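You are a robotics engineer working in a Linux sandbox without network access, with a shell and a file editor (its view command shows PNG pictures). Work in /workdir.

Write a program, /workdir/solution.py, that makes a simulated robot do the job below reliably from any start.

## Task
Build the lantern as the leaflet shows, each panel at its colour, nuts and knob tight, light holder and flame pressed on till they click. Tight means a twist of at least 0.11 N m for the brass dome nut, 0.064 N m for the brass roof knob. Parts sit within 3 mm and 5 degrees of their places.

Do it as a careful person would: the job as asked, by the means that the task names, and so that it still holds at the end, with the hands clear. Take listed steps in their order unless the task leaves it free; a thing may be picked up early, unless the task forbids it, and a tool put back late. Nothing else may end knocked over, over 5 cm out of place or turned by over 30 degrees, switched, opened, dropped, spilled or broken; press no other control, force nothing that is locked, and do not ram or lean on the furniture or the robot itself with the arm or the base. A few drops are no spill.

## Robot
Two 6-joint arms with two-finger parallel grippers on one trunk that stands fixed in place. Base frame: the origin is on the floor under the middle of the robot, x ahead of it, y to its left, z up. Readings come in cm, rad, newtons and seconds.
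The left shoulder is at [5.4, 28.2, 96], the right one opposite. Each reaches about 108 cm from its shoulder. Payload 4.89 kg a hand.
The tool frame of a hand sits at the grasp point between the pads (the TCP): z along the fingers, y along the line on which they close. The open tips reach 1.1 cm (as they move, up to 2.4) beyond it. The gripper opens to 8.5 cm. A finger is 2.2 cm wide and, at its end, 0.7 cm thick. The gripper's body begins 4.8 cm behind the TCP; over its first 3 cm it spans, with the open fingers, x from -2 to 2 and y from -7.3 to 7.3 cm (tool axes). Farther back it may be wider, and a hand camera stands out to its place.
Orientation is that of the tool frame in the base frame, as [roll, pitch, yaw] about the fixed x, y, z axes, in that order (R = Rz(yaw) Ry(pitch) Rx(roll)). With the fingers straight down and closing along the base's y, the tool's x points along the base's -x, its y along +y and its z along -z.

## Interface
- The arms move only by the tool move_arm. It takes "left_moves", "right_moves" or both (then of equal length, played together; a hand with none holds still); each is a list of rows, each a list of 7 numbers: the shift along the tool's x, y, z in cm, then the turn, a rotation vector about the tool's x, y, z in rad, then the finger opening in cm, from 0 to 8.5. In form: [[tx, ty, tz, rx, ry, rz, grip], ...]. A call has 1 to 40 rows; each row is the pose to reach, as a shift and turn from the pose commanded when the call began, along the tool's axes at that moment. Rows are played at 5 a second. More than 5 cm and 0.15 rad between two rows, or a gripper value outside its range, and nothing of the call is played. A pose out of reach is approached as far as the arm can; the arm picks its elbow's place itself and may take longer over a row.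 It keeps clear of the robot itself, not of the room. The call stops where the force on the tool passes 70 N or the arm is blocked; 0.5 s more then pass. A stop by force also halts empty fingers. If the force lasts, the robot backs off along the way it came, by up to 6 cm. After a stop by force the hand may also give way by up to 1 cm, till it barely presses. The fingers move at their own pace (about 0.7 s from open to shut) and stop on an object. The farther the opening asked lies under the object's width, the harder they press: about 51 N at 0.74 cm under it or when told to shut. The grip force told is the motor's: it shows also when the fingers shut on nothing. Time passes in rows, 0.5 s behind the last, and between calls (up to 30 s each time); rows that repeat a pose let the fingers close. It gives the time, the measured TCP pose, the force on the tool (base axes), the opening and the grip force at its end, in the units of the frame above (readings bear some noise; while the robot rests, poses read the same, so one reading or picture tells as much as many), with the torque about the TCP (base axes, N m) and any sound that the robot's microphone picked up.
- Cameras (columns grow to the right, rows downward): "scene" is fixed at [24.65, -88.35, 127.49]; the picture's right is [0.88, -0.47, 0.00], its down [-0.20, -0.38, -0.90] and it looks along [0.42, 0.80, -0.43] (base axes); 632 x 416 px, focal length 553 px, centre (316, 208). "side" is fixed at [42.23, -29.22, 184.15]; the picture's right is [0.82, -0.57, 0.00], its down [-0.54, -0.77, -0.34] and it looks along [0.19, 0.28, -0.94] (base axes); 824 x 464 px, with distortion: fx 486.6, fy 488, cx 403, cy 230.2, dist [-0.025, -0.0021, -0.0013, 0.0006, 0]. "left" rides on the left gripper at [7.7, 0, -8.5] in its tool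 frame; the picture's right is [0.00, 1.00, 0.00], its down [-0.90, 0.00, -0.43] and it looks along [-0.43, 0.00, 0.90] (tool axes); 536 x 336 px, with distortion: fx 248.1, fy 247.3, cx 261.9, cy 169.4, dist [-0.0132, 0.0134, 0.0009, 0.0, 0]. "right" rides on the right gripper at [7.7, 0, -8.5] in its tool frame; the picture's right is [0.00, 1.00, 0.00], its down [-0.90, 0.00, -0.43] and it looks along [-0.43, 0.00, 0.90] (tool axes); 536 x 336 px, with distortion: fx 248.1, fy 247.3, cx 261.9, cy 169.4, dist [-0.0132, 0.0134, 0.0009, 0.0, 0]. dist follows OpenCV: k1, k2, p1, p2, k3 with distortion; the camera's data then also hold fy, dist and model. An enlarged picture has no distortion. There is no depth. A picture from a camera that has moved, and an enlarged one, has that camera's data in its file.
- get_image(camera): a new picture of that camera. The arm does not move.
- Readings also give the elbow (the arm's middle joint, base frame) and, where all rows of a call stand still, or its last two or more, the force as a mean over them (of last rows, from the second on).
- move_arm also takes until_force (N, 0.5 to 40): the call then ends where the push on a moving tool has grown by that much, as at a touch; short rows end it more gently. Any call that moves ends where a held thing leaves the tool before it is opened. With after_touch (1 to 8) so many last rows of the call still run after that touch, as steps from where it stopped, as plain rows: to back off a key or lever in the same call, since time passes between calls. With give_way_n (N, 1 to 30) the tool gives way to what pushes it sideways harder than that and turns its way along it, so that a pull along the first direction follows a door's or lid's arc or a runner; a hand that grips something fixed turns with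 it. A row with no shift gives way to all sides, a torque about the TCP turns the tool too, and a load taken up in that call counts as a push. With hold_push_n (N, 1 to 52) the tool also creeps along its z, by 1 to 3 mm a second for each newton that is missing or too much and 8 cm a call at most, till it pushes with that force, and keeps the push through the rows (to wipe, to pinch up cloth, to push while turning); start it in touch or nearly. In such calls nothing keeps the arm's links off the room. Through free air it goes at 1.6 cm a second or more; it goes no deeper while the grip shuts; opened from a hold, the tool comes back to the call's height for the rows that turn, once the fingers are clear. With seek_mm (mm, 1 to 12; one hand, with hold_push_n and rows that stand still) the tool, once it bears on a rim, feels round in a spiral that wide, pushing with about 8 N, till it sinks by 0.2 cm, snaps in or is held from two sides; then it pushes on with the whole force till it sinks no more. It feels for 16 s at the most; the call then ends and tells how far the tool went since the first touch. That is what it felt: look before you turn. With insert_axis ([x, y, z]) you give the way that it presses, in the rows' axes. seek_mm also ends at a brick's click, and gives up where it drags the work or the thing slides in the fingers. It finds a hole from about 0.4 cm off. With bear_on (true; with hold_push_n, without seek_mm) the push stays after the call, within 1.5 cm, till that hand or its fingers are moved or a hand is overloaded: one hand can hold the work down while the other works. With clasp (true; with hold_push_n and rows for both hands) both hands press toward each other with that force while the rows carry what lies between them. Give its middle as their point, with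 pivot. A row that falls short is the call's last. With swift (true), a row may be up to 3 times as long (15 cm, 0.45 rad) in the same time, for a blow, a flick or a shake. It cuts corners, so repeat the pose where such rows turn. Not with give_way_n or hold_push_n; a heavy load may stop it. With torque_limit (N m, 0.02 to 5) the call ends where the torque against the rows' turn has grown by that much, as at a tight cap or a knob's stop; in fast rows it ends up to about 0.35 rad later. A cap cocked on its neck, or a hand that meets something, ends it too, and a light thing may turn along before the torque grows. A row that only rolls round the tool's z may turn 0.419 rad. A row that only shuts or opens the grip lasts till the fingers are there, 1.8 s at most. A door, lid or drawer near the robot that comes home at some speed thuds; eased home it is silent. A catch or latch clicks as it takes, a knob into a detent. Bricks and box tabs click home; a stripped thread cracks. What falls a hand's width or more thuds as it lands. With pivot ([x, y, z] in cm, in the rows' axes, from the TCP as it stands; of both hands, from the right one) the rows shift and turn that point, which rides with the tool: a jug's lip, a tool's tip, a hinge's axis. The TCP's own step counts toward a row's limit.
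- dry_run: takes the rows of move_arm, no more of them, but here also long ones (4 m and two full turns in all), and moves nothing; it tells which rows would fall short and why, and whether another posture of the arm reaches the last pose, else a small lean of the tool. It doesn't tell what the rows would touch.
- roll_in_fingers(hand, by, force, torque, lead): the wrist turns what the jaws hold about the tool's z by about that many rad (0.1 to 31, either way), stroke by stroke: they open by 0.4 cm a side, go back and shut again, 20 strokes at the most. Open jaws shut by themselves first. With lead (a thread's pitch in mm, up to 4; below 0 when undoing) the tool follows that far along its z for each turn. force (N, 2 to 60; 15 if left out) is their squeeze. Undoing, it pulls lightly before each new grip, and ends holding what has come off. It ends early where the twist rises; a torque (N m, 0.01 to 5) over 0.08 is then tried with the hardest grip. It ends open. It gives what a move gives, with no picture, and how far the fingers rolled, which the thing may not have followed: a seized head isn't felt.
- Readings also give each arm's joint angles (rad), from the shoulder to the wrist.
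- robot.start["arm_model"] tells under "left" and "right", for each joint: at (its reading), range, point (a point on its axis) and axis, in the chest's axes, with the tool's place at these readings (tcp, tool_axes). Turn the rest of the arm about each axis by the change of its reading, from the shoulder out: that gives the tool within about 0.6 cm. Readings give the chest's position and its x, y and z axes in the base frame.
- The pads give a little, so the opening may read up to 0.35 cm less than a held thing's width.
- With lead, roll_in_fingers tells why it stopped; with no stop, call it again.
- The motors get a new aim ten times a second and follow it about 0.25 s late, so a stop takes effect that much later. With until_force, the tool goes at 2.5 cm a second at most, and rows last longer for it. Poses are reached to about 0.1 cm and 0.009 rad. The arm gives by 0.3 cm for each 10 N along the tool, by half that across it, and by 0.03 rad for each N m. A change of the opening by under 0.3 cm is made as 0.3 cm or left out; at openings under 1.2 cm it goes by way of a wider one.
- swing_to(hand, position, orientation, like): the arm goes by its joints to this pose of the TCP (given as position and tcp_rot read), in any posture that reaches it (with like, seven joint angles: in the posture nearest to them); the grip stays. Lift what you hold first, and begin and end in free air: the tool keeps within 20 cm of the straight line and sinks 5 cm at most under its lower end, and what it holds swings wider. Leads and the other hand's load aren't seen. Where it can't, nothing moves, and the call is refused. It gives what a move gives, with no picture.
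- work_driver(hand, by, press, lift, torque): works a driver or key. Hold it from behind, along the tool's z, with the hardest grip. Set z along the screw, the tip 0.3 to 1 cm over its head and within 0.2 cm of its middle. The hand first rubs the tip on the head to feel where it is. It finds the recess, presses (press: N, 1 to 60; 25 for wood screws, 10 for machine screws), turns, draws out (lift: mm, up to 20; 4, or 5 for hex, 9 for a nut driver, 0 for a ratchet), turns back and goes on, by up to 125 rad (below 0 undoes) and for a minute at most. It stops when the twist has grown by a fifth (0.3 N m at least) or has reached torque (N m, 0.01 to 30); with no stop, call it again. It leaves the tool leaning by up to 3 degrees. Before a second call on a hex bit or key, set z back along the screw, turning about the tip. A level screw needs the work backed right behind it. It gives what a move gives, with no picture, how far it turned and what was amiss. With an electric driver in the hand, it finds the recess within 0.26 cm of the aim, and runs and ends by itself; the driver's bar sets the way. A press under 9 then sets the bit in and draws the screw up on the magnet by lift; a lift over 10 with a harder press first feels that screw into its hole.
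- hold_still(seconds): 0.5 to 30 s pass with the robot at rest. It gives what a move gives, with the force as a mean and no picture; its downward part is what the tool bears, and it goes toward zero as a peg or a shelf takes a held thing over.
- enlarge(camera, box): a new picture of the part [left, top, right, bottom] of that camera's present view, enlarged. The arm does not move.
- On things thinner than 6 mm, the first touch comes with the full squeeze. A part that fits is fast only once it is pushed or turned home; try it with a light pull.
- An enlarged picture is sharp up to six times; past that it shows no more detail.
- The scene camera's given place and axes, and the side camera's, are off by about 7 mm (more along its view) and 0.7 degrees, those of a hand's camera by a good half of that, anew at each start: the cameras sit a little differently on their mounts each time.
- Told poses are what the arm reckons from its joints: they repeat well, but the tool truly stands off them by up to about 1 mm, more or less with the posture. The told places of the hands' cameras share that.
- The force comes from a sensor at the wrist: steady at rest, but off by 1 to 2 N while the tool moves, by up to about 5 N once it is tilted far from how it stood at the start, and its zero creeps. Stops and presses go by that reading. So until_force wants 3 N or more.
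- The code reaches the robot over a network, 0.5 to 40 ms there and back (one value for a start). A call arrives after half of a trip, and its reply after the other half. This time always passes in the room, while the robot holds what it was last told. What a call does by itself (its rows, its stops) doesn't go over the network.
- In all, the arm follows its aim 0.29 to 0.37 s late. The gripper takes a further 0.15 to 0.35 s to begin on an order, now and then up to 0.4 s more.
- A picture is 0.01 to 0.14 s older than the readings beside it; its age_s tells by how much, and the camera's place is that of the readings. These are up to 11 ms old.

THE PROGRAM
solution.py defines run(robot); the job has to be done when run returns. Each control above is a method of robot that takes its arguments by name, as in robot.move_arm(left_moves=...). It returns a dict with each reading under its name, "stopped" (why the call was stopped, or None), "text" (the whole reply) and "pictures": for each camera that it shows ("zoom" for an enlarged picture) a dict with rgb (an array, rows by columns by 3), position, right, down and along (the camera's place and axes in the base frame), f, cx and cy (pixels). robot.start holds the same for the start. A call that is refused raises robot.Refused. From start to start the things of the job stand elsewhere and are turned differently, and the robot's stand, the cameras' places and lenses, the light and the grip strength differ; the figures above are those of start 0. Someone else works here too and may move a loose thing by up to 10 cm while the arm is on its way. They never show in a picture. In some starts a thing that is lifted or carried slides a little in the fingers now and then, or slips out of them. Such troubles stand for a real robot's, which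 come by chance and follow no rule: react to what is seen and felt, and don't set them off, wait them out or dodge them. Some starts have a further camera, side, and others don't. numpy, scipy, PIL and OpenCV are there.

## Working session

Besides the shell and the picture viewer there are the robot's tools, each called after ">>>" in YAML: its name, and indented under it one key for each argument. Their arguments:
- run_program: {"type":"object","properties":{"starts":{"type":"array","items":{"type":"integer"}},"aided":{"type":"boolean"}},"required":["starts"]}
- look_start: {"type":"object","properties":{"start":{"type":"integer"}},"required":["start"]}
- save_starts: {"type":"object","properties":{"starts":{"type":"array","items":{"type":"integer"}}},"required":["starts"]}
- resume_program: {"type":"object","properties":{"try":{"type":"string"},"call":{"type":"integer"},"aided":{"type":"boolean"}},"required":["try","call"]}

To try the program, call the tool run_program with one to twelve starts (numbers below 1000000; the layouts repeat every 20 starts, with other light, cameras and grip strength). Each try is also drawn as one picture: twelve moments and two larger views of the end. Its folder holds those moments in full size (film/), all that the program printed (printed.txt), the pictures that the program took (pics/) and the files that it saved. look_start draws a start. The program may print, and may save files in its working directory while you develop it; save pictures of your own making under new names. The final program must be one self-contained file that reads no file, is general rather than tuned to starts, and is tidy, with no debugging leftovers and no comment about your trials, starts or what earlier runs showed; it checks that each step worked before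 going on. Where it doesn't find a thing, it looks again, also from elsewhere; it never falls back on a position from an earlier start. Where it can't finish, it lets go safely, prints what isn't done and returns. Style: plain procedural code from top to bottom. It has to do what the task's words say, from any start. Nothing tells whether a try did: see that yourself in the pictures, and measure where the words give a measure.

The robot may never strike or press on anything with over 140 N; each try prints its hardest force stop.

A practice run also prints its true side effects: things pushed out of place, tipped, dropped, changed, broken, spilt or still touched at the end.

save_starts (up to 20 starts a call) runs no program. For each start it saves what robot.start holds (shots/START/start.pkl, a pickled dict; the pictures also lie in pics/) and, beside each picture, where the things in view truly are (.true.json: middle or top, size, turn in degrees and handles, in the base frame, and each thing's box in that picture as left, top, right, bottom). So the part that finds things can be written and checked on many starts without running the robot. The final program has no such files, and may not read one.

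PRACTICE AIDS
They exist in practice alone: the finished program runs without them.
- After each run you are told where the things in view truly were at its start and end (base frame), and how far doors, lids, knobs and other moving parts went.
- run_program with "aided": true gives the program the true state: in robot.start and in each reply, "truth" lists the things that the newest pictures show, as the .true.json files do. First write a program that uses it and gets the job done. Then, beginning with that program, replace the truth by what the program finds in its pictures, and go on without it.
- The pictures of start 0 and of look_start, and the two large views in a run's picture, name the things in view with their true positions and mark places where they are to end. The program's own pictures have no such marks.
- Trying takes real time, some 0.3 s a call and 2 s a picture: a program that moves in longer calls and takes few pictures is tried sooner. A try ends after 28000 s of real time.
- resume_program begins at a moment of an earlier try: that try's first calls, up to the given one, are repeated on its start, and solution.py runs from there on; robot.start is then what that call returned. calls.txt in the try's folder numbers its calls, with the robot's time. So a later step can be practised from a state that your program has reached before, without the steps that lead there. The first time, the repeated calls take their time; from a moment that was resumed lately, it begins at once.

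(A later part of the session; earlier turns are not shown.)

>>> run_program:
  starts: [20,21,22,23,24,25,26,27,28,29,30,31]
  aided: true

```text
start 20: the program ran to its end; ended at 2990 s after 1386 calls; force stops 0; side effects: none; picture: runs/019_start20/film.png
truly, at the start (base frame, cm): lantern base middle [74.2, -12.2, 81.9], turned -93.0 degrees; grooved corner post middle [64.6, 19.3, 80.6], turned -84.0 degrees; yellow sun panel middle [75.8, 30.4, 80.5], turned -84.0 degrees; grooved corner post middle [65.2, 12.3, 80.6], turned 6.0 degrees; green leaf panel middle [62.2, 29.1, 80.5], turned -84.0 degrees; grooved corner post middle [73.5, 20.1, 80.6], turned 96.0 degrees; blue wave panel middle [82.5, 31.1, 80.5], turned -84.0 degrees; grooved corner post middle [74.2, 13.2, 80.6], turned -84.0 degrees; pink heart panel middle [69.0, 29.7, 80.5], turned -84.0 degrees; battery tea light middle [69.5, -37.5, 76.1], turned -92.0 degrees; lantern top frame middle [81.4, -33.8, 76.1], turned -92.0 degrees; lantern roof middle [81.0, -48.3, 77.0], turned -92.0 degrees; brass dome nut middle [61.2, -21.6, 74.9], turned -169.0 degrees; brass dome nut middle [62.9, -33.3, 75.5], turned -92.0 degrees; brass dome nut middle [62.7, -38.3, 75.5], turned -92.0 degrees; brass dome nut middle [67.7, -43.1, 75.5], turned -150.0 degrees
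truly, at the end (base frame, cm): lantern base middle [73.9, -12.0, 81.9], turned -95.0 degrees; grooved corner post middle [78.4, -17.4, 81.8], turned 86.0 degrees; yellow sun panel middle [68.9, -11.6, 81.7], turned 85.0 degrees; grooved corner post middle [69.4, -6.6, 81.8], turned -94.0 degrees; green leaf panel middle [73.4, -17.1, 81.7], turned 175.0 degrees; grooved corner post middle [79.3, -7.5, 81.8], turned 174.0 degrees; blue wave panel middle [78.8, -12.5, 81.7], turned 85.0 degrees; grooved corner post middle [68.4, -16.6, 81.8], turned -6.0 degrees; pink heart panel middle [74.3, -7.1, 81.7], turned 175.0 degrees; battery tea light middle [73.8, -12.0, 77.9], turned -97.0 degrees; lantern top frame middle [73.8, -12.1, 88.3], turned -5.0 degrees; lantern roof middle [73.8, -12.1, 90.5], turned -4.0 degrees; brass dome nut middle [69.3, -6.6, 89.7], turned -105.0 degrees; brass dome nut middle [79.3, -7.5, 89.7], turned -66.0 degrees; brass dome nut middle [68.4, -16.5, 89.7], turned 70.0 degrees; brass dome nut middle [78.4, -17.5, 89.7], turned 58.0 degrees
calls 1386 cpu 107 real 5675

start 21: the program ran to its end; ended at 2725 s after 1407 calls; force stops 0; side effects: none; picture: runs/019_start21/film.png
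truly, at the start (base frame, cm): lantern base middle [86.2, -17.1, 81.9], turned -100.0 degrees; grooved corner post middle [75.6, 11.5, 80.6], turned -90.0 degrees; yellow sun panel middle [87.8, 21.5, 80.5], turned -90.0 degrees; grooved corner post middle [75.6, 4.5, 80.6], turned 0.0 degrees; green leaf panel middle [74.2, 21.5, 80.5], turned -90.0 degrees; grooved corner post middle [84.6, 11.5, 80.6], turned 90.0 degrees; blue wave panel middle [94.6, 21.5, 80.5], turned -90.0 degrees; grooved corner post middle [84.6, 4.5, 80.6], turned -90.0 degrees; pink heart panel middle [81.0, 21.5, 80.5], turned -90.0 degrees; battery tea light middle [77.7, -42.8, 76.1], turned -37.0 degrees; lantern top frame middle [91.2, -37.6, 76.1], turned -95.0 degrees; lantern roof middle [90.0, -52.0, 77.0], turned -95.0 degrees; brass dome nut middle [73.2, -31.1, 75.5], turned -95.0 degrees; brass dome nut middle [72.8, -36.1, 75.5], turned -95.0 degrees; brass dome nut middle [70.7, -42.1, 75.5], turned 9.0 degrees; brass dome nut middle [72.0, -46.0, 75.5], turned -95.0 degrees
truly, at the end (base frame, cm): lantern base middle [80.7, -17.1, 81.9], turned -100.0 degrees; grooved corner post middle [84.7, -22.9, 81.8], turned 81.0 degrees; yellow sun panel middle [75.8, -16.2, 81.7], turned 80.0 degrees; grooved corner post middle [74.9, -21.2, 81.8], turned -12.0 degrees; green leaf panel middle [79.8, -22.1, 81.7], turned -10.0 degrees; grooved corner post middle [86.4, -13.1, 81.8], turned 170.0 degrees; blue wave panel middle [79.0, 14.3, 76.0], turned -131.0 degrees; grooved corner post middle [76.7, -11.4, 81.8], turned -98.0 degrees; pink heart panel middle [81.6, -12.3, 81.7], turned 170.0 degrees; battery tea light middle [80.6, -17.1, 77.9], turned -30.0 degrees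; lantern top frame middle [91.2, -37.6, 76.1], turned -95.0 degrees; lantern roof middle [90.0, -52.0, 77.0], turned -95.0 degrees; brass dome nut middle [73.2, -31.1, 75.5], turned -95.0 degrees; brass dome nut middle [72.8, -36.1, 75.5], turned -95.0 degrees; brass dome nut middle [70.7, -42.1, 75.5], turned 9.0 degrees; brass dome nut middle [72.0, -46.0, 75.5], turned -95.0 degrees
GAVE UP blue the blue panel is not in the left hand as it should be
FAILED    persist(stand_clear)
    ~~~~~~~^^^^^^^^^^^^^
  File "solution.py", line 1680, in persist
    raise Trouble(troubles[-1])
<run_path>.Trouble: the blue panel is not in the left hand as it should be

calls 1407 cpu 138 real 3659

start 22: the program ran to its end; ended at 4201 s after 2238 calls; force stops 0; side effects: ln knob is still touched; picture: runs/019_start22/film.png
truly, at the start (base frame, cm): lantern base middle [76.2, -16.1, 81.9], turned -88.0 degrees; grooved corner post middle [64.5, 15.2, 80.6], turned -96.0 degrees; yellow sun panel middle [77.6, 23.9, 80.5], turned -96.0 degrees; grooved corner post middle [63.8, 8.2, 80.6], turned -6.0 degrees; green leaf panel middle [64.1, 25.2, 80.5], turned -96.0 degrees; grooved corner post middle [73.4, 14.3, 80.6], turned 84.0 degrees; blue wave panel middle [84.4, 23.2, 80.5], turned -96.0 degrees; grooved corner post middle [72.8, 7.3, 80.6], turned -96.0 degrees; pink heart panel middle [70.9, 24.6, 80.5], turned -96.0 degrees; battery tea light middle [69.2, -41.2, 76.1], turned -86.0 degrees; lantern top frame middle [80.6, -36.3, 76.1], turned -86.0 degrees; lantern roof middle [84.1, -50.9, 77.0], turned -111.0 degrees; brass dome nut middle [61.8, -32.7, 75.5], turned -86.0 degrees; brass dome nut middle [59.8, -39.4, 75.5],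 turned 94.0 degrees; brass dome nut middle [64.3, -40.9, 75.5], turned -114.0 degrees; brass dome nut middle [67.5, -45.9, 75.5], turned 99.0 degrees
truly, at the end (base frame, cm): lantern base middle [76.2, -16.1, 81.9], turned -90.0 degrees; grooved corner post middle [81.2, -21.1, 81.8], turned 89.0 degrees; yellow sun panel middle [71.2, -16.0, 81.7], turned 90.0 degrees; grooved corner post middle [71.2, -21.1, 81.8], turned -1.0 degrees; green leaf panel middle [76.2, -21.0, 81.7], turned -180.0 degrees; grooved corner post middle [81.2, -11.1, 81.8], turned -179.0 degrees; blue wave panel middle [81.2, -16.0, 81.7], turned 90.0 degrees; grooved corner post middle [71.2, -11.0, 81.8], turned -90.0 degrees; pink heart panel middle [76.3, -11.0, 81.7], turned 180.0 degrees; battery tea light middle [76.2, -16.0, 77.9], turned -101.0 degrees; lantern top frame middle [76.2, -16.0, 88.3], turned 0.0 degrees; lantern roof middle [76.2, -16.0, 90.5], turned -90.0 degrees; brass dome nut middle [64.5, -37.8, 75.5], turned 113.0 degrees; brass dome nut middle [71.2, -21.1, 89.7], turned 173.0 degrees; brass dome nut middle [81.2, -11.1, 89.7], turned 104.0 degrees; brass light holder middle [76.2, -16.1, 76.5], turned -44.0 degrees
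GAVE UP nut2 the nut is not to be found
GAVE UP nut3 the nut is not to be found
TIME UP
calls 2238 cpu 238 real 6371

start 23: the program ran to its end; ended at 2582 s after 1058 calls; force stops 0; side effects: none; picture: runs/019_start23/film.png
truly, at the start (base frame, cm): lantern base middle [70.8, -22.2, 81.9], turned -75.0 degrees; grooved corner post middle [60.7, 8.6, 80.6], turned -94.0 degrees; yellow sun panel middle [73.7, 17.6, 80.5], turned -94.0 degrees; grooved corner post middle [60.2, 1.6, 80.6], turned -4.0 degrees; green leaf panel middle [60.1, 18.7, 80.5], turned -94.0 degrees; grooved corner post middle [69.7, 7.9, 80.6], turned 86.0 degrees; blue wave panel middle [80.5, 17.1, 80.5], turned -94.0 degrees; grooved corner post middle [69.2, 0.9, 80.6], turned -94.0 degrees; pink heart panel middle [66.9, 18.1, 80.5], turned -94.0 degrees; battery tea light middle [64.6, -47.0, 76.1], turned -88.0 degrees; lantern top frame middle [76.2, -42.5, 76.1], turned -88.0 degrees; lantern roof middle [76.8, -57.0, 77.0], turned -88.0 degrees; brass dome nut middle [58.9, -39.2, 75.5], turned 133.0 degrees; brass dome nut middle [57.8, -43.2, 75.5], turned -88.0 degrees; brass dome nut middle [58.0, -48.2, 75.5], turned -88.0 degrees; brass dome nut middle [58.2, -53.2, 75.5], turned -88.0 degrees
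truly, at the end (base frame, cm): lantern base middle [70.8, -22.1, 81.9], turned -76.0 degrees; grooved corner post middle [76.8, -25.8, 81.8], turned 104.0 degrees; yellow sun panel middle [66.0, -23.4, 81.7], turned 104.0 degrees; grooved corner post middle [67.1, -28.2, 81.8], turned 15.0 degrees; green leaf panel middle [72.0, -26.9, 81.7], turned -166.0 degrees; grooved corner post middle [74.5, -16.1, 81.8], turned -166.0 degrees; blue wave panel middle [75.7, -21.0, 81.7], turned -76.0 degrees; grooved corner post middle [64.8, -18.5, 81.8], turned -74.0 degrees; pink heart panel middle [69.7, -17.3, 81.7], turned -166.0 degrees; battery tea light middle [70.7, -22.1, 77.9], turned -15.0 degrees; lantern top frame middle [70.8, -22.2, 88.3], turned -76.0 degrees; lantern roof middle [70.8, -22.2, 90.5], turned -75.0 degrees; brass dome nut middle [76.8, -25.8, 89.7], turned -20.0 degrees; brass dome nut middle [67.1, -28.2, 89.7], turned 118.0 degrees; brass dome nut middle [74.4, -16.1, 89.7], turned 132.0 degrees; brass dome nut middle [64.7, -18.5, 89.7], turned -40.0 degrees
calls 1058 cpu 87 real 5245

start 24: the program ran to its end; ended at 3240 s after 1408 calls; force stops 0; side effects: none; picture: runs/019_start24/film.png
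truly, at the start (base frame, cm): lantern base middle [71.9, -16.5, 81.9], turned -93.0 degrees; grooved corner post middle [61.5, 13.6, 80.6], turned -89.0 degrees; yellow sun panel middle [73.5, 23.8, 80.5], turned -89.0 degrees; grooved corner post middle [61.6, 6.6, 80.6], turned 1.0 degrees; green leaf panel middle [59.9, 23.5, 80.5], turned -89.0 degrees; grooved corner post middle [70.5, 13.8, 80.6], turned 91.0 degrees; blue wave panel middle [80.3, 24.0, 80.5], turned -89.0 degrees; grooved corner post middle [70.6, 6.8, 80.6], turned -89.0 degrees; pink heart panel middle [66.7, 23.7, 80.5], turned -89.0 degrees; battery tea light middle [64.8, -40.8, 76.1], turned -86.0 degrees; lantern top frame middle [76.3, -35.9, 76.1], turned -86.0 degrees; lantern roof middle [77.3, -50.4, 77.0], turned -86.0 degrees; brass dome nut middle [59.0, -30.0, 75.5], turned 20.0 degrees; brass dome nut middle [58.2, -39.8, 75.5], turned 27.0 degrees; brass dome nut middle [57.9, -44.4, 75.5], turned -173.0 degrees; brass dome nut middle [61.4, -49.4, 75.5], turned -40.0 degrees
truly, at the end (base frame, cm): lantern base middle [72.0, -16.4, 81.9], turned -95.0 degrees; grooved corner post middle [76.6, -21.8, 81.8], turned 175.0 degrees; yellow sun panel middle [67.1, -16.1, 81.7], turned 85.0 degrees; grooved corner post middle [66.6, -21.0, 81.8], turned -6.0 degrees; green leaf panel middle [71.6, -21.4, 81.7], turned 175.0 degrees; grooved corner post middle [77.4, -11.9, 81.8], turned 174.0 degrees; blue wave panel middle [77.0, -16.9, 81.7], turned -95.0 degrees; grooved corner post middle [67.5, -11.1, 81.8], turned -94.0 degrees; pink heart panel middle [72.5, -11.5, 81.7], turned 175.0 degrees; battery tea light middle [72.0, -16.5, 77.9], turned -79.0 degrees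; lantern top frame middle [72.1, -16.5, 88.3], turned -5.0 degrees; lantern roof middle [72.1, -16.5, 90.5], turned -94.0 degrees; brass dome nut middle [77.4, -11.9, 89.7], turned -175.0 degrees; brass dome nut middle [76.6, -21.9, 89.7], turned -133.0 degrees; brass dome nut middle [66.6, -21.0, 89.7], turned 52.0 degrees; brass dome nut middle [67.5, -11.0, 89.7], turned -122.0 degrees
calls 1408 cpu 231 real 6504

start 25: the program ran to its end; ended at 3470 s after 1631 calls; force stops 0; side effects: ln nut3 on the floor; picture: runs/019_start25/film.png
truly, at the start (base frame, cm): lantern base middle [75.3, -20.9, 81.9], turned -86.0 degrees; grooved corner post middle [63.4, 7.5, 80.6], turned -89.0 degrees; yellow sun panel middle [75.4, 17.8, 80.5], turned -89.0 degrees; grooved corner post middle [63.5, 0.5, 80.6], turned 1.0 degrees; green leaf panel middle [61.8, 17.5, 80.5], turned -89.0 degrees; grooved corner post middle [72.4, 7.7, 80.6], turned 91.0 degrees; blue wave panel middle [82.2, 17.9, 80.5], turned -89.0 degrees; grooved corner post middle [72.5, 0.7, 80.6], turned -89.0 degrees; pink heart panel middle [68.6, 17.6, 80.5], turned -89.0 degrees; battery tea light middle [71.3, -44.9, 76.1], turned -91.0 degrees; lantern top frame middle [83.1, -41.1, 76.1], turned -91.0 degrees; lantern roof middle [87.5, -53.8, 77.0], turned 87.0 degrees; brass dome nut middle [63.6, -37.0, 75.5], turned -173.0 degrees; brass dome nut middle [64.6, -40.8, 75.5], turned -91.0 degrees; brass dome nut middle [66.5, -49.9, 75.5], turned 58.0 degrees; brass dome nut middle [61.8, -52.0, 75.5], turned 13.0 degrees
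truly, at the end (base frame, cm): lantern base middle [75.3, -20.6, 81.9], turned -85.0 degrees; grooved corner post middle [80.7, -25.1, 81.8], turned 95.0 degrees; yellow sun panel middle [70.4, -20.9, 81.7], turned -85.0 degrees; grooved corner post middle [70.8, -25.9, 81.8], turned 7.0 degrees; green leaf panel middle [75.7, -25.5, 81.7], turned -176.0 degrees; grooved corner post middle [79.9, -15.2, 81.8], turned -174.0 degrees; blue wave panel middle [80.3, -20.1, 81.7], turned 94.0 degrees; grooved corner post middle [69.9, -16.0, 81.8], turned -85.0 degrees; pink heart panel middle [75.0, -15.6, 81.7], turned -175.0 degrees; battery tea light middle [75.3, -20.5, 77.9], turned -73.0 degrees; lantern top frame middle [75.3, -20.5, 88.3], turned 5.0 degrees; lantern roof middle [75.3, -20.5, 90.5], turned 96.0 degrees; brass dome nut middle [80.7, -25.1, 89.7], turned 17.0 degrees; brass dome nut middle [70.8, -25.9, 89.7], turned -80.0 degrees; brass dome nut middle [13.9, -52.3, 0.9], turned -79.0 degrees; brass dome nut middle [79.9, -15.2, 89.7], turned -39.0 degrees
GAVE UP nut3 the nut is not to be found
calls 1631 cpu 145 real 5888

start 26: the program ran to its end; ended at 4202 s after 2081 calls; force stops 0; side effects: none; picture: runs/019_start26/film.png
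truly, at the start (base frame, cm): lantern base middle [81.0, -12.6, 81.9], turned -90.0 degrees; grooved corner post middle [68.8, 18.6, 80.6], turned -90.0 degrees; yellow sun panel middle [81.1, 28.6, 80.5], turned -90.0 degrees; grooved corner post middle [68.8, 11.6, 80.6], turned 0.0 degrees; green leaf panel middle [67.5, 28.6, 80.5], turned -90.0 degrees; grooved corner post middle [77.8, 18.6, 80.6], turned 90.0 degrees; blue wave panel middle [87.9, 28.5, 80.5], turned -90.0 degrees; grooved corner post middle [77.8, 11.6, 80.6], turned -90.0 degrees; pink heart panel middle [74.3, 28.6, 80.5], turned -90.0 degrees; battery tea light middle [74.8, -37.5, 76.1], turned -90.0 degrees; lantern top frame middle [89.5, -30.2, 76.0], turned 86.0 degrees; lantern roof middle [88.8, -45.1, 77.0], turned -13.0 degrees; brass dome nut middle [68.1, -28.5, 75.5], turned -90.0 degrees; brass dome nut middle [65.9, -32.8, 75.5], turned -134.0 degrees; brass dome nut middle [68.1, -38.5, 75.5], turned -90.0 degrees; brass dome nut middle [68.1, -43.5, 75.5], turned -90.0 degrees
truly, at the end (base frame, cm): lantern base middle [79.5, -12.8, 81.9], turned -90.0 degrees; grooved corner post middle [84.5, -17.8, 81.8], turned 87.0 degrees; yellow sun panel middle [74.6, -12.8, 81.7], turned 90.0 degrees; grooved corner post middle [74.5, -17.7, 81.8], turned -1.0 degrees; green leaf panel middle [79.5, -17.7, 81.7], turned 0.0 degrees; grooved corner post middle [84.6, -7.8, 81.8], turned 180.0 degrees; blue wave panel middle [84.6, -12.8, 81.7], turned 89.0 degrees; grooved corner post middle [74.6, -7.8, 81.8], turned -89.0 degrees; pink heart panel middle [79.6, -7.8, 81.7], turned 0.0 degrees; battery tea light middle [79.6, -12.8, 77.9], turned -43.0 degrees; lantern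 top frame middle [79.6, -12.8, 88.3], turned 180.0 degrees; lantern roof middle [88.5, -43.9, 77.0], turned -14.0 degrees; brass dome nut middle [75.7, -22.2, 74.9], turned -89.0 degrees; brass dome nut middle [74.5, -17.7, 89.7], turned 68.0 degrees; brass dome nut middle [84.6, -7.8, 89.7], turned 140.0 degrees; brass dome nut middle [84.5, -17.8, 89.7], turned 85.0 degrees
TIME UP
calls 2081 cpu 428 real 7348

start 27: the program ran to its end; ended at 4200 s after 2318 calls; force stops 0; side effects: none; picture: runs/019_start27/film.png
truly, at the start (base frame, cm): lantern base middle [79.8, -15.6, 81.9], turned -86.0 degrees; grooved corner post middle [71.4, 14.7, 80.6], turned -92.0 degrees; yellow sun panel middle [83.9, 24.4, 80.5], turned -92.0 degrees; grooved corner post middle [71.2, 7.7, 80.6], turned -2.0 degrees; green leaf panel middle [70.3, 24.8, 80.5], turned -92.0 degrees; grooved corner post middle [80.4, 14.5, 80.6], turned 88.0 degrees; blue wave panel middle [90.7, 24.2, 80.5], turned -92.0 degrees; grooved corner post middle [80.2, 7.5, 80.6], turned -92.0 degrees; pink heart panel middle [77.1, 24.6, 80.5], turned -92.0 degrees; battery tea light middle [74.0, -44.2, 76.1], turned 117.0 degrees; lantern top frame middle [87.2, -36.8, 76.1], turned -96.0 degrees; lantern roof middle [85.7, -51.2, 77.0], turned -96.0 degrees; brass dome nut middle [71.0, -30.0, 75.5], turned -149.0 degrees; brass dome nut middle [68.8, -34.9, 75.5], turned -96.0 degrees; brass dome nut middle [68.3, -39.9, 75.5], turned -96.0 degrees; brass dome nut middle [65.8, -46.1, 75.5], turned 141.0 degrees
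truly, at the end (base frame, cm): lantern base middle [80.0, -15.3, 81.9], turned -87.0 degrees; grooved corner post middle [85.2, -20.0, 81.8], turned 93.0 degrees; yellow sun panel middle [75.0, -15.5, 81.7], turned 93.0 degrees; grooved corner post middle [75.2, -20.5, 81.8], turned 3.0 degrees; green leaf panel middle [80.3, -20.2, 81.7], turned 3.0 degrees; grooved corner post middle [84.7, -10.0, 81.8], turned -177.0 degrees; blue wave panel middle [84.9, -14.9, 81.7], turned 93.0 degrees; grooved corner post middle [74.7, -10.6, 81.8], turned -87.0 degrees; pink heart panel middle [79.7, -10.3, 81.7], turned -177.0 degrees; battery tea light middle [80.0, -15.3, 77.9], turned 130.0 degrees; lantern top frame middle [79.9, -15.3, 88.3], turned 3.0 degrees; lantern roof middle [80.0, -15.3, 90.5], turned -87.0 degrees; brass dome nut middle [92.8, -26.0, 74.9], turned 25.0 degrees; brass dome nut middle [100.8, -37.8, 74.9], turned 144.0 degrees; brass dome nut middle [91.2, 12.5, 75.5], turned 52.0 degrees; brass dome nut middle [84.7, -10.0, 89.7], turned -59.0 degrees
GAVE UP nut1 the fingers did not close on the nut
GAVE UP nut2 the nut lies where no hand can take it
GAVE UP nut3 the nut lies where no hand can take it
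TIME UP
calls 2318 cpu 193 real 6619

start 28: the program ran to its end; ended at 3374 s after 1538 calls; force stops 0; side effects: none; picture: runs/019_start28/film.png
truly, at the start (base frame, cm): lantern base middle [82.6, -5.0, 81.9], turned -90.0 degrees; grooved corner post middle [67.8, 25.2, 80.6], turned -90.0 degrees; yellow sun panel middle [80.1, 35.1, 80.5], turned -90.0 degrees; grooved corner post middle [67.8, 18.2, 80.6], turned 0.0 degrees; green leaf panel middle [66.5, 35.2, 80.5], turned -90.0 degrees; grooved corner post middle [76.8, 25.1, 80.6], turned 90.0 degrees; blue wave panel middle [86.9, 35.1, 80.5], turned -90.0 degrees; grooved corner post middle [76.8, 18.1, 80.6], turned -90.0 degrees; pink heart panel middle [73.3, 35.2, 80.5], turned -90.0 degrees; battery tea light middle [75.6, -29.2, 76.1], turned -3.0 degrees; lantern top frame middle [86.5, -27.3, 76.1], turned -95.0 degrees; lantern roof middle [85.2, -41.8, 77.0], turned -95.0 degrees; brass dome nut middle [67.7, -18.7, 75.5], turned 70.0 degrees; brass dome nut middle [67.0, -25.7, 75.5], turned 26.0 degrees; brass dome nut middle [69.5, -29.9, 75.5], turned -142.0 degrees; brass dome nut middle [68.4, -37.8, 75.5], turned -160.0 degrees
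truly, at the end (base frame, cm): lantern base middle [75.9, -5.0, 81.9], turned -94.0 degrees; grooved corner post middle [80.5, -10.4, 81.8], turned 86.0 degrees; yellow sun panel middle [71.0, -4.8, 81.7], turned 86.0 degrees; grooved corner post middle [71.3, 0.3, 81.8], turned -93.0 degrees; green leaf panel middle [75.6, -10.1, 81.7], turned -4.0 degrees; grooved corner post middle [81.2, -0.4, 81.8], turned 176.0 degrees; blue wave panel middle [80.9, -5.3, 81.7], turned 86.0 degrees; grooved corner post middle [70.6, -9.7, 81.8], turned -4.0 degrees; pink heart panel middle [76.3, 0.0, 81.7], turned 176.0 degrees; battery tea light middle [75.9, -5.1, 77.9], turned -10.0 degrees; lantern top frame middle [75.9, -5.1, 88.3], turned -4.0 degrees; lantern roof middle [75.9, -5.1, 90.5], turned -92.0 degrees; brass dome nut middle [71.2, 0.3, 89.7], turned -166.0 degrees; brass dome nut middle [70.6, -9.7, 89.7], turned 146.0 degrees; brass dome nut middle [81.2, -0.4, 89.7], turned -124.0 degrees; brass dome nut middle [80.5, -10.4, 89.7], turned 67.0 degrees
GAVE UP flame the flame lies where no hand can take it
calls 1538 cpu 134 real 6324

start 29: the program ran to its end; ended at 4202 s after 2189 calls; force stops 0; side effects: none; picture: runs/019_start29/film.png
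truly, at the start (base frame, cm): lantern base middle [75.9, -3.2, 81.9], turned -79.0 degrees; grooved corner post middle [66.7, 27.6, 80.6], turned -89.0 degrees; yellow sun panel middle [78.7, 37.8, 80.5], turned -89.0 degrees; grooved corner post middle [66.8, 20.6, 80.6], turned 1.0 degrees; green leaf panel middle [65.1, 37.6, 80.5], turned -89.0 degrees; grooved corner post middle [75.7, 27.8, 80.6], turned 91.0 degrees; blue wave panel middle [85.5, 38.0, 80.5], turned -89.0 degrees; grooved corner post middle [75.8, 20.8, 80.6], turned -89.0 degrees; pink heart panel middle [71.9, 37.7, 80.5], turned -89.0 degrees; battery tea light middle [67.9, -26.0, 76.1], turned -37.0 degrees; lantern top frame middle [81.6, -23.5, 76.1], turned -90.0 degrees; lantern roof middle [79.3, -36.7, 77.0], turned -93.0 degrees; brass dome nut middle [63.1, -18.5, 75.5], turned -90.0 degrees; brass dome nut middle [63.1, -23.5, 75.5], turned -90.0 degrees; brass dome nut middle [63.1, -28.5, 75.5], turned -90.0 degrees; brass dome nut middle [60.6, -33.2, 75.5], turned -111.0 degrees
truly, at the end (base frame, cm): lantern base middle [75.0, -3.3, 81.9], turned -79.0 degrees; grooved corner post middle [80.9, -7.2, 81.8], turned 101.0 degrees; yellow sun panel middle [70.2, -4.3, 81.7], turned 102.0 degrees; grooved corner post middle [71.1, -9.2, 81.8], turned 9.0 degrees; green leaf panel middle [76.1, -8.2, 81.7], turned 12.0 degrees; grooved corner post middle [78.9, 2.5, 81.8], turned -168.0 degrees; blue wave panel middle [79.9, -2.3, 81.7], turned 102.0 degrees; grooved corner post middle [69.2, 0.6, 81.8], turned -79.0 degrees; pink heart panel middle [74.1, 1.5, 81.7], turned -169.0 degrees; battery tea light middle [75.0, -3.4, 77.9], turned -26.0 degrees; lantern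 top frame middle [75.0, -3.3, 88.3], turned 11.0 degrees; lantern roof middle [75.0, -3.3, 90.5], turned -78.0 degrees; brass dome nut middle [73.8, 2.9, 77.2], turned 178.0 degrees; brass dome nut middle [80.9, -7.3, 89.7], turned 102.0 degrees; brass dome nut middle [79.0, 2.5, 89.7], turned 90.0 degrees; brass dome nut middle [71.1, -9.2, 89.7], turned -161.0 degrees
GAVE UP nut3 the nut is not to be found
TIME UP
calls 2189 cpu 189 real 6767

start 30: the program ran to its end; ended at 2771 s after 1150 calls; force stops 0; side effects: none; picture: runs/019_start30/film.png
truly, at the start (base frame, cm): lantern base middle [69.9, -3.2, 81.9], turned -91.0 degrees; grooved corner post middle [60.5, 28.7, 80.6], turned -88.0 degrees; yellow sun panel middle [72.5, 39.0, 80.5], turned -88.0 degrees; grooved corner post middle [60.7, 21.7, 80.6], turned 2.0 degrees; green leaf panel middle [58.9, 38.6, 80.5], turned -88.0 degrees; grooved corner post middle [69.5, 28.9, 80.6], turned 92.0 degrees; blue wave panel middle [79.3, 39.2, 80.5], turned -88.0 degrees; grooved corner post middle [69.7, 21.9, 80.6], turned -88.0 degrees; pink heart panel middle [65.7, 38.8, 80.5], turned -88.0 degrees; battery tea light middle [62.8, -27.0, 76.1], turned -91.0 degrees; lantern top frame middle [76.2, -21.4, 76.1], turned 102.0 degrees; lantern roof middle [74.3, -37.7, 77.0], turned -91.0 degrees; brass dome nut middle [56.3, -17.8, 75.5], turned -91.0 degrees; brass dome nut middle [56.2, -22.8, 75.5], turned -91.0 degrees; brass dome nut middle [56.0, -27.8, 75.5], turned -91.0 degrees; brass dome nut middle [55.9, -32.8, 75.5], turned -91.0 degrees
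truly, at the end (base frame, cm): lantern base middle [69.9, -3.3, 81.9], turned -90.0 degrees; grooved corner post middle [74.9, -8.3, 81.8], turned 90.0 degrees; yellow sun panel middle [64.9, -3.3, 81.7], turned 90.0 degrees; grooved corner post middle [64.9, 1.7, 81.8], turned -90.0 degrees; green leaf panel middle [69.9, -8.3, 81.7], turned 0.0 degrees; grooved corner post middle [74.8, 1.7, 81.8], turned 179.0 degrees; blue wave panel middle [74.8, -3.2, 81.7], turned 90.0 degrees; grooved corner post middle [64.9, -8.3, 81.8], turned 0.0 degrees; pink heart panel middle [69.9, 1.7, 81.7], turned 180.0 degrees; battery tea light middle [69.9, -3.3, 77.9], turned -89.0 degrees; lantern top frame middle [69.9, -3.3, 88.3], turned -180.0 degrees; lantern roof middle [69.9, -3.3, 90.5], turned -89.0 degrees; brass dome nut middle [64.9, 1.7, 89.7], turned -58.0 degrees; brass dome nut middle [64.9, -8.3, 89.7], turned 104.0 degrees; brass dome nut middle [74.9, 1.8, 89.7], turned 149.0 degrees; brass dome nut middle [74.9, -8.2, 89.7], turned 137.0 degrees
calls 1150 cpu 121 real 5547

start 31: the program ran to its end; ended at 4205 s after 2116 calls; force stops 0; side effects: ln panel wave on the floor; picture: runs/019_start31/film.png
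truly, at the start (base frame, cm): lantern base middle [72.0, -8.7, 81.9], turned -89.0 degrees; grooved corner post middle [58.9, 23.4, 80.6], turned -90.0 degrees; yellow sun panel middle [71.1, 33.4, 80.5], turned -90.0 degrees; grooved corner post middle [58.9, 16.4, 80.6], turned 0.0 degrees; green leaf panel middle [57.5, 33.4, 80.5], turned -90.0 degrees; grooved corner post middle [67.9, 23.4, 80.6], turned 90.0 degrees; blue wave panel middle [77.9, 33.4, 80.5], turned -90.0 degrees; grooved corner post middle [67.9, 16.4, 80.6], turned -90.0 degrees; pink heart panel middle [64.3, 33.4, 80.5], turned -90.0 degrees; battery tea light middle [64.0, -30.8, 76.1], turned -91.0 degrees; lantern top frame middle [75.8, -26.9, 76.1], turned -91.0 degrees; lantern roof middle [74.7, -41.9, 77.0], turned -157.0 degrees; brass dome nut middle [58.6, -19.7, 75.5], turned 59.0 degrees; brass dome nut middle [57.3, -26.7, 75.5], turned -91.0 degrees; brass dome nut middle [57.3, -31.7, 75.5], turned -91.0 degrees; brass dome nut middle [57.2, -36.7, 75.5], turned -91.0 degrees
truly, at the end (base frame, cm): lantern base middle [71.9, -8.7, 81.9], turned -88.0 degrees; grooved corner post middle [77.1, -13.5, 81.8], turned 93.0 degrees; yellow sun panel middle [66.9, -8.9, 81.7], turned 92.0 degrees; grooved corner post middle [67.1, -13.9, 81.8], turned 2.0 degrees; green leaf panel middle [72.1, -13.7, 81.7], turned 2.0 degrees; grooved corner post middle [76.7, -3.6, 81.8], turned -179.0 degrees; blue wave panel middle [31.1, 11.1, 0.1], turned 160.0 degrees; grooved corner post middle [66.7, -3.9, 81.8], turned -88.0 degrees; pink heart panel middle [71.7, -3.7, 81.7], turned -178.0 degrees; battery tea light middle [71.9, -8.8, 77.9], turned -88.0 degrees; lantern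 top frame middle [71.8, -8.7, 88.3], turned 2.0 degrees; lantern roof middle [75.1, -41.9, 77.0], turned -156.0 degrees; brass dome nut middle [76.7, -3.5, 89.7], turned -37.0 degrees; brass dome nut middle [77.1, -13.5, 89.7], turned 167.0 degrees; brass dome nut middle [67.1, -13.9, 89.7], turned -168.0 degrees; brass dome nut middle [80.6, -10.6, 74.9], turned -27.0 degrees
GAVE UP blue the blue is not to be found
TIME UP
calls 2116 cpu 388 real 6663
```

```bash
cd /workdir && cp -r src old/src019 && python3 lg.py 019 | cut -c1-220 | head -230
```

```text
019_start20 last: 1385 2987.4 CHECKPOINT knob
      893 1607.5 !! hover the nut slipped out of the fingers
      980 1890.2 !! screw_on the nut does not go tight
     1091 2234.3 !! take the fingers did not close on the nut
     1120 2282.8 !! take the nut slipped out of the fingers
     1253 2641.2 !! take the roof slipped out of the fingers
019_start21 last:  669 1153.5 CHECKPOINT yellow
      696 1203.1 !! hand_over the blue slipped out of the fingers
      729 1270.8 !! take something is in the way of the fingers at the blue
      785 1402.3 !! hand_over the blue panel is not in the left hand as it should be
      812 1460.1 !! hand_over the fingers did not close on the blue
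      834 1503.1 !! hand_over the blue panel is not in the left hand as it should be
      857 1546.3 !! hand_over the blue panel is not in the left hand as it should be
      885 1613.0 !! hand_over the blue panel is not in the left hand as it should be
      914 1687.0 !! hand_over the blue panel is not in the left hand as it should be
      943 1760.9 !! hand_over the blue panel is not in the left hand as it should be
      967 1812.8 !! hand_over the blue panel is not in the left hand as it should be
      990 1856.4 !! hand_over the blue panel is not in the left hand as it should be
     1013 1899.6 !! hand_over the blue panel is not in the left hand as it should be
     1013 1899.6 GAVE UP blue the blue panel is not in the left hand as it should be
     1025 1921.2 !! hand_over the blue panel is not in the left hand as it should be
     1039 1945.4 !! hand_over the blue panel is not in the left hand as it should be
     1053 1970.0 !! hand_over the blue panel is not in the left hand as it should be
     1067 1994.3 !! hand_over the blue panel is not in the left hand as it should be
     1086 2043.2 !! hand_over the blue panel is not in the left hand as it should be
     1103 2079.0 !! hand_over the blue panel is not in the left hand as it should be
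     1125 2133.9 !! hand_over the fingers did not close on the blue
     1140 2165.2 !! hand_over the blue panel is not in the left hand as it should be
     1154 2193.6 !! hand_over the blue panel is not in the left hand as it should be
     1173 2246.5 !! hand_over the blue panel is not in the left hand as it should be
     1188 2277.4 !! hand_over the blue panel is not in the left hand as it should be
     1208 2327.0 !! hand_over the blue panel is not in the left hand as it should be
     1221 2354.0 !! hand_over the blue panel is not in the left hand as it should be
     1235 2378.4 !! hand_over the blue panel is not in the left hand as it should be
     1249 2404.5 !! hand_over the blue panel is not in the left hand as it should be
     1266 2437.4 !! hand_over the fingers did not close on the blue
     1282 2467.6 !! hand_over the blue panel is not in the left hand as it should be
     1299 2501.5 !! hand_over the right hand did not get where it was sent
     1317 2537.1 !! hand_over the blue panel is not in the left hand as it should be
     1336 2572.6 !! hand_over the blue panel is not in the left hand as it should be
     1354 2605.3 !! hand_over the blue panel is not in the left hand as it should be
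     1372 2641.8 !! hand_over the blue panel is not in the left hand as it should be
     1392 2693.0 !! hand_over the blue panel is not in the left hand as it should be
     1407 2725.0 !! hand_over the blue panel is not in the left hand as it should be
019_start22 last: 2130 4029.9 CHECKPOINT roof
      688 1245.4 !! hover the frame slipped out of the fingers
      813 1609.7 !! take something is in the way of the fingers at the nut
      903 1923.0 !! screw_on the nut does not go tight
      986 2071.3 !! screw_on the nut does not go tight
     1311 2622.8 !! locate the nut is not to be found
     1620 3143.1 !! locate the nut is not to be found
     1620 3143.1 GAVE UP nut2 the nut is not to be found
     1760 3388.2 !! locate the nut is not to be found
     1946 3707.1 !! locate the nut is not to be found
     1946 3707.1 GAVE UP nut3 the nut is not to be found
     2018 3841.1 !! take the fingers did not close on the roof
     2067 3928.1 !! take the roof is no longer where it was seen
     2153 4064.3 !! take the knob slipped out of the fingers
     2238 4201.0 !! TIME UP
019_start23 last: 1057 2578.3 CHECKPOINT knob
      100 180.4 !! take the light is no longer where it was seen
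019_start24 last: 1407 3236.5 CHECKPOINT knob
      290 510.3 !! hover the post slipped out of the fingers
      319 584.2 !! free_place the post slipped out of the fingers
      356 681.6 !! bring the post slipped out of the fingers
      871 1611.6 !! take the nut is no longer where it was seen
      921 1839.3 !! screw_on the nut does not go tight
     1071 2437.7 !! hover the nut slipped out of the fingers
     1297 2919.5 !! enter the roof does not go in
019_start25 last: 1630 3466.5 CHECKPOINT knob
      714 1256.4 !! take the nut is no longer where it was seen
      794 1554.7 !! check_hold the nut does not sit in the fingers as it should
      919 2097.7 !! screw_on the nut does not go tight
     1210 2600.1 !! locate the nut is not to be found
     1505 3108.7 !! locate the nut is not to be found
     1505 3108.7 GAVE UP nut3 the nut is not to be found
019_start26 last: 1812 3743.6 CHECKPOINT nut2
      197 343.2 !! check_hold the flame does not sit in the fingers as it should
      206 359.1 !! check_hold the flame does not sit in the fingers as it should
      446 756.4 !! check_hold the post does not sit in the fingers as it should
      460 775.3 !! check_hold the post does not sit in the fingers as it should
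      524 880.2 !! check_hold the post does not sit in the fingers as it should
      578 963.7 !! put_post the post does not sit at its place
      640 1135.3 !! check_hold the post does not sit in the fingers as it should
      696 1249.0 !! put_post the post does not sit at its place
      767 1439.9 !! check_hold the post does not sit in the fingers as it should
      776 1454.0 !! check_hold the post does not sit in the fingers as it should
      836 1568.2 !! put_post the post does not sit at its place
      956 1786.3 !! hand_over the pink panel has slid in the fingers
     1389 2693.8 !! screw_on the nut does not go tight
     1419 2743.0 !! take something is in the way of the fingers at the nut
     1447 2786.9 !! take something is in the way of the fingers at the nut
     1475 2833.5 !! take the fingers did not close on the nut
     1502 2881.4 !! take something is in the way of the fingers at the nut
     1532 2930.9 !! take the fingers did not close on the nut
     1613 3232.3 !! check_hold the nut does not sit in the fingers as it should
     1614 3234.5 !! back_off the nut slipped out of the fingers
     1661 3323.2 !! screw_on the nut does not go tight
     1725 3427.8 !! hover the nut slipped out of the fingers
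     1833 3782.0 !! take something is in the way of the fingers at the nut
     1863 3831.7 !! take something is in the way of the fingers at the nut
     1890 3876.1 !! take something is in the way of the fingers at the nut
     1918 3921.5 !! take the fingers did not close on the nut
     1949 3975.0 !! take the fingers did not close on the nut
     2081 4201.9 !! TIME UP
019_start27 last: 2243 4078.6 CHECKPOINT roof
      62 117.8 !! bring the holder slipped out of the fingers
      884 1579.0 !! screw_on the nut does not go tight
     1026 1996.7 !! screw_on the nut does not go tight
     1058 2047.8 !! take the fingers did not close on the nut
     1092 2104.2 !! take the fingers did not close on the nut
     1128 2163.1 !! free_place the nut slipped out of the fingers
     1163 2216.7 !! take something is in the way of the fingers at the nut
     1190 2263.0 !! take something is in the way of the fingers at the nut
     1215 2305.1 !! take something is in the way of the fingers at the nut
     1264 2396.8 !! screw_on the nut does not go tight
     1341 2534.3 !! screw_on the nut does not go tight
     1420 2676.8 !! screw_on the nut does not go tight
     1499 2815.3 !! screw_on the nut does not go tight
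     1530 2865.1 !! take the fingers did not close on the nut
     1530 2865.1 GAVE UP nut1 the fingers did not close on the nut
     1548 2898.1 !! take something is in the way of the fingers at the nut
     1575 2943.7 !! take the fingers did not close on the nut
     1600 2986.5 !! take something is in the way of the fingers at the nut
     1644 3063.1 !! bring the nut slipped out of the fingers
     1716 3200.4 !! screw_on the nut does not go tight
     1836 3405.2 !! screw_on the nut does not go tight
     1860 3443.8 !! take the nut lies where no hand can take it
     1880 3476.8 !! take the nut lies where no hand can take it
     1900 3509.7 !! take the nut lies where no hand can take it
     1920 3542.6 !! take the nut lies where no hand can take it
     1940 3575.5 !! take the nut lies where no hand can take it
     1960 3608.4 !! take the nut lies where no hand can take it
     1960 3608.4 GAVE UP nut2 the nut lies where no hand can take it
     1980 3646.7 !! take the nut lies where no hand can take it
     2000 3679.5 !! take the nut lies where no hand can take it
     2020 3712.2 !! take the nut lies where no hand can take it
     2040 3745.2 !! take the nut lies where no hand can take it
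     2060 3778.1 !! take the nut lies where no hand can take it
     2080 3811.0 !! take the nut lies where no hand can take it
     2100 3843.8 !! take the nut lies where no hand can take it
     2120 3876.7 !! take the nut lies where no hand can take it
     2140 3909.5 !! take the nut lies where no hand can take it
     2160 3942.4 !! take the nut lies where no hand can take it
     2180 3975.2 !! take the nut lies where no hand can take it
     2200 4008.1 !! take the nut lies where no hand can take it
     2200 4008.1 GAVE UP nut3 the nut lies where no hand can take it
     2272 4123.5 !! bring the knob slipped out of the fingers
     2318 4200.1 !! TIME UP
019_start28 last: 1537 3370.5 CHECKPOINT knob
      206 357.2 !! check_hold the flame slipped out of the fingers
      294 503.5 !! put_flame the flame does not click home
      319 542.2 !! take the flame lies where no hand can take it
      339 574.5 !! take the flame lies where no hand can take it
      359 606.8 !! take the flame lies where no hand can take it
      379 639.1 !! take the flame lies where no hand can take it
      399 671.4 !! take the flame lies where no hand can take it
      419 703.7 !! take the flame lies where no hand can take it
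      439 735.9 !! take the flame lies where no hand can take it
      459 768.0 !! take the flame lies where no hand can take it
      479 800.3 !! take the flame lies where no hand can take it
      499 832.5 !! take the flame lies where no hand can take it
      499 832.5 GAVE UP flame the flame lies where no hand can take it
     1215 2224.7 !! screw_on the nut does not go tight
019_start29 last: 1858 3635.8 CHECKPOINT roof
      169 286.8 !! take the flame is no longer where it was seen
     1025 1900.0 !! take something is in the way of the fingers at the nut
     1112 2191.8 !! hover the lantern has been moved
     1190 2488.8 !! screw_on the nut does not go tight
     1499 3021.5 !! locate the nut is not to be found
     1810 3560.3 !! locate the nut is not to be found
     1810 3560.3 GAVE UP nut3 the nut is not to be found
     1923 3755.7 !! screw_on the knob does not go tight
     2189 4202.0 !! TIME UP
019_start30 last: 1149 2767.2 CHECKPOINT knob
      581 1009.7 !! take the yellow is no longer where it was seen
      675 1201.8 !! take the blue is no longer where it was seen
019_start31 last: 1663 3424.5 CHECKPOINT nut2
      155 258.8 !! take the fingers did not close on the flame
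      183 305.6 !! take the fingers did not close on the flame
      541 918.4 !! take the right hand did not get where it was sent
      568 974.3 !! take the right hand did not get where it was sent
      595 1029.7 !! take the right hand did not get where it was sent
      626 1089.6 !! take the right hand did not get where it was sent
      891 1630.0 !! hover the blue slipped out of the fingers
      990 1837.3 !! locate the blue is not to be found
     1088 2049.8 !! locate the blue is not to be found
     1088 2049.8 GAVE UP blue the blue is not to be found
     1195 2202.5 !! hover the nut slipped out of the fingers
     1229 2254.6 !! free_place the nut slipped out of the fingers
     1253 2293.7 !! take the nut is no longer where it was seen
     1294 2373.4 !! screw_on the nut does not go tight
     1381 2661.2 !! free_place the nut slipped out of the fingers
     1407 2703.5 !! take something is in the way of the fingers at the nut
     1434 2749.8 !! take the fingers did not close on the nut
     1460 2793.5 !! take something is in the way of the fingers at the nut
     1485 2833.8 !! take something is in the way of the fingers at the nut
     1544 2931.4 !! hover the nut slipped out of the fingers
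     1798 3655.5 !! take the nut lies where no hand can take it
     2104 4183.8 !! take the nut lies where no hand can take it
     2116 4204.6 !! TIME UP
```

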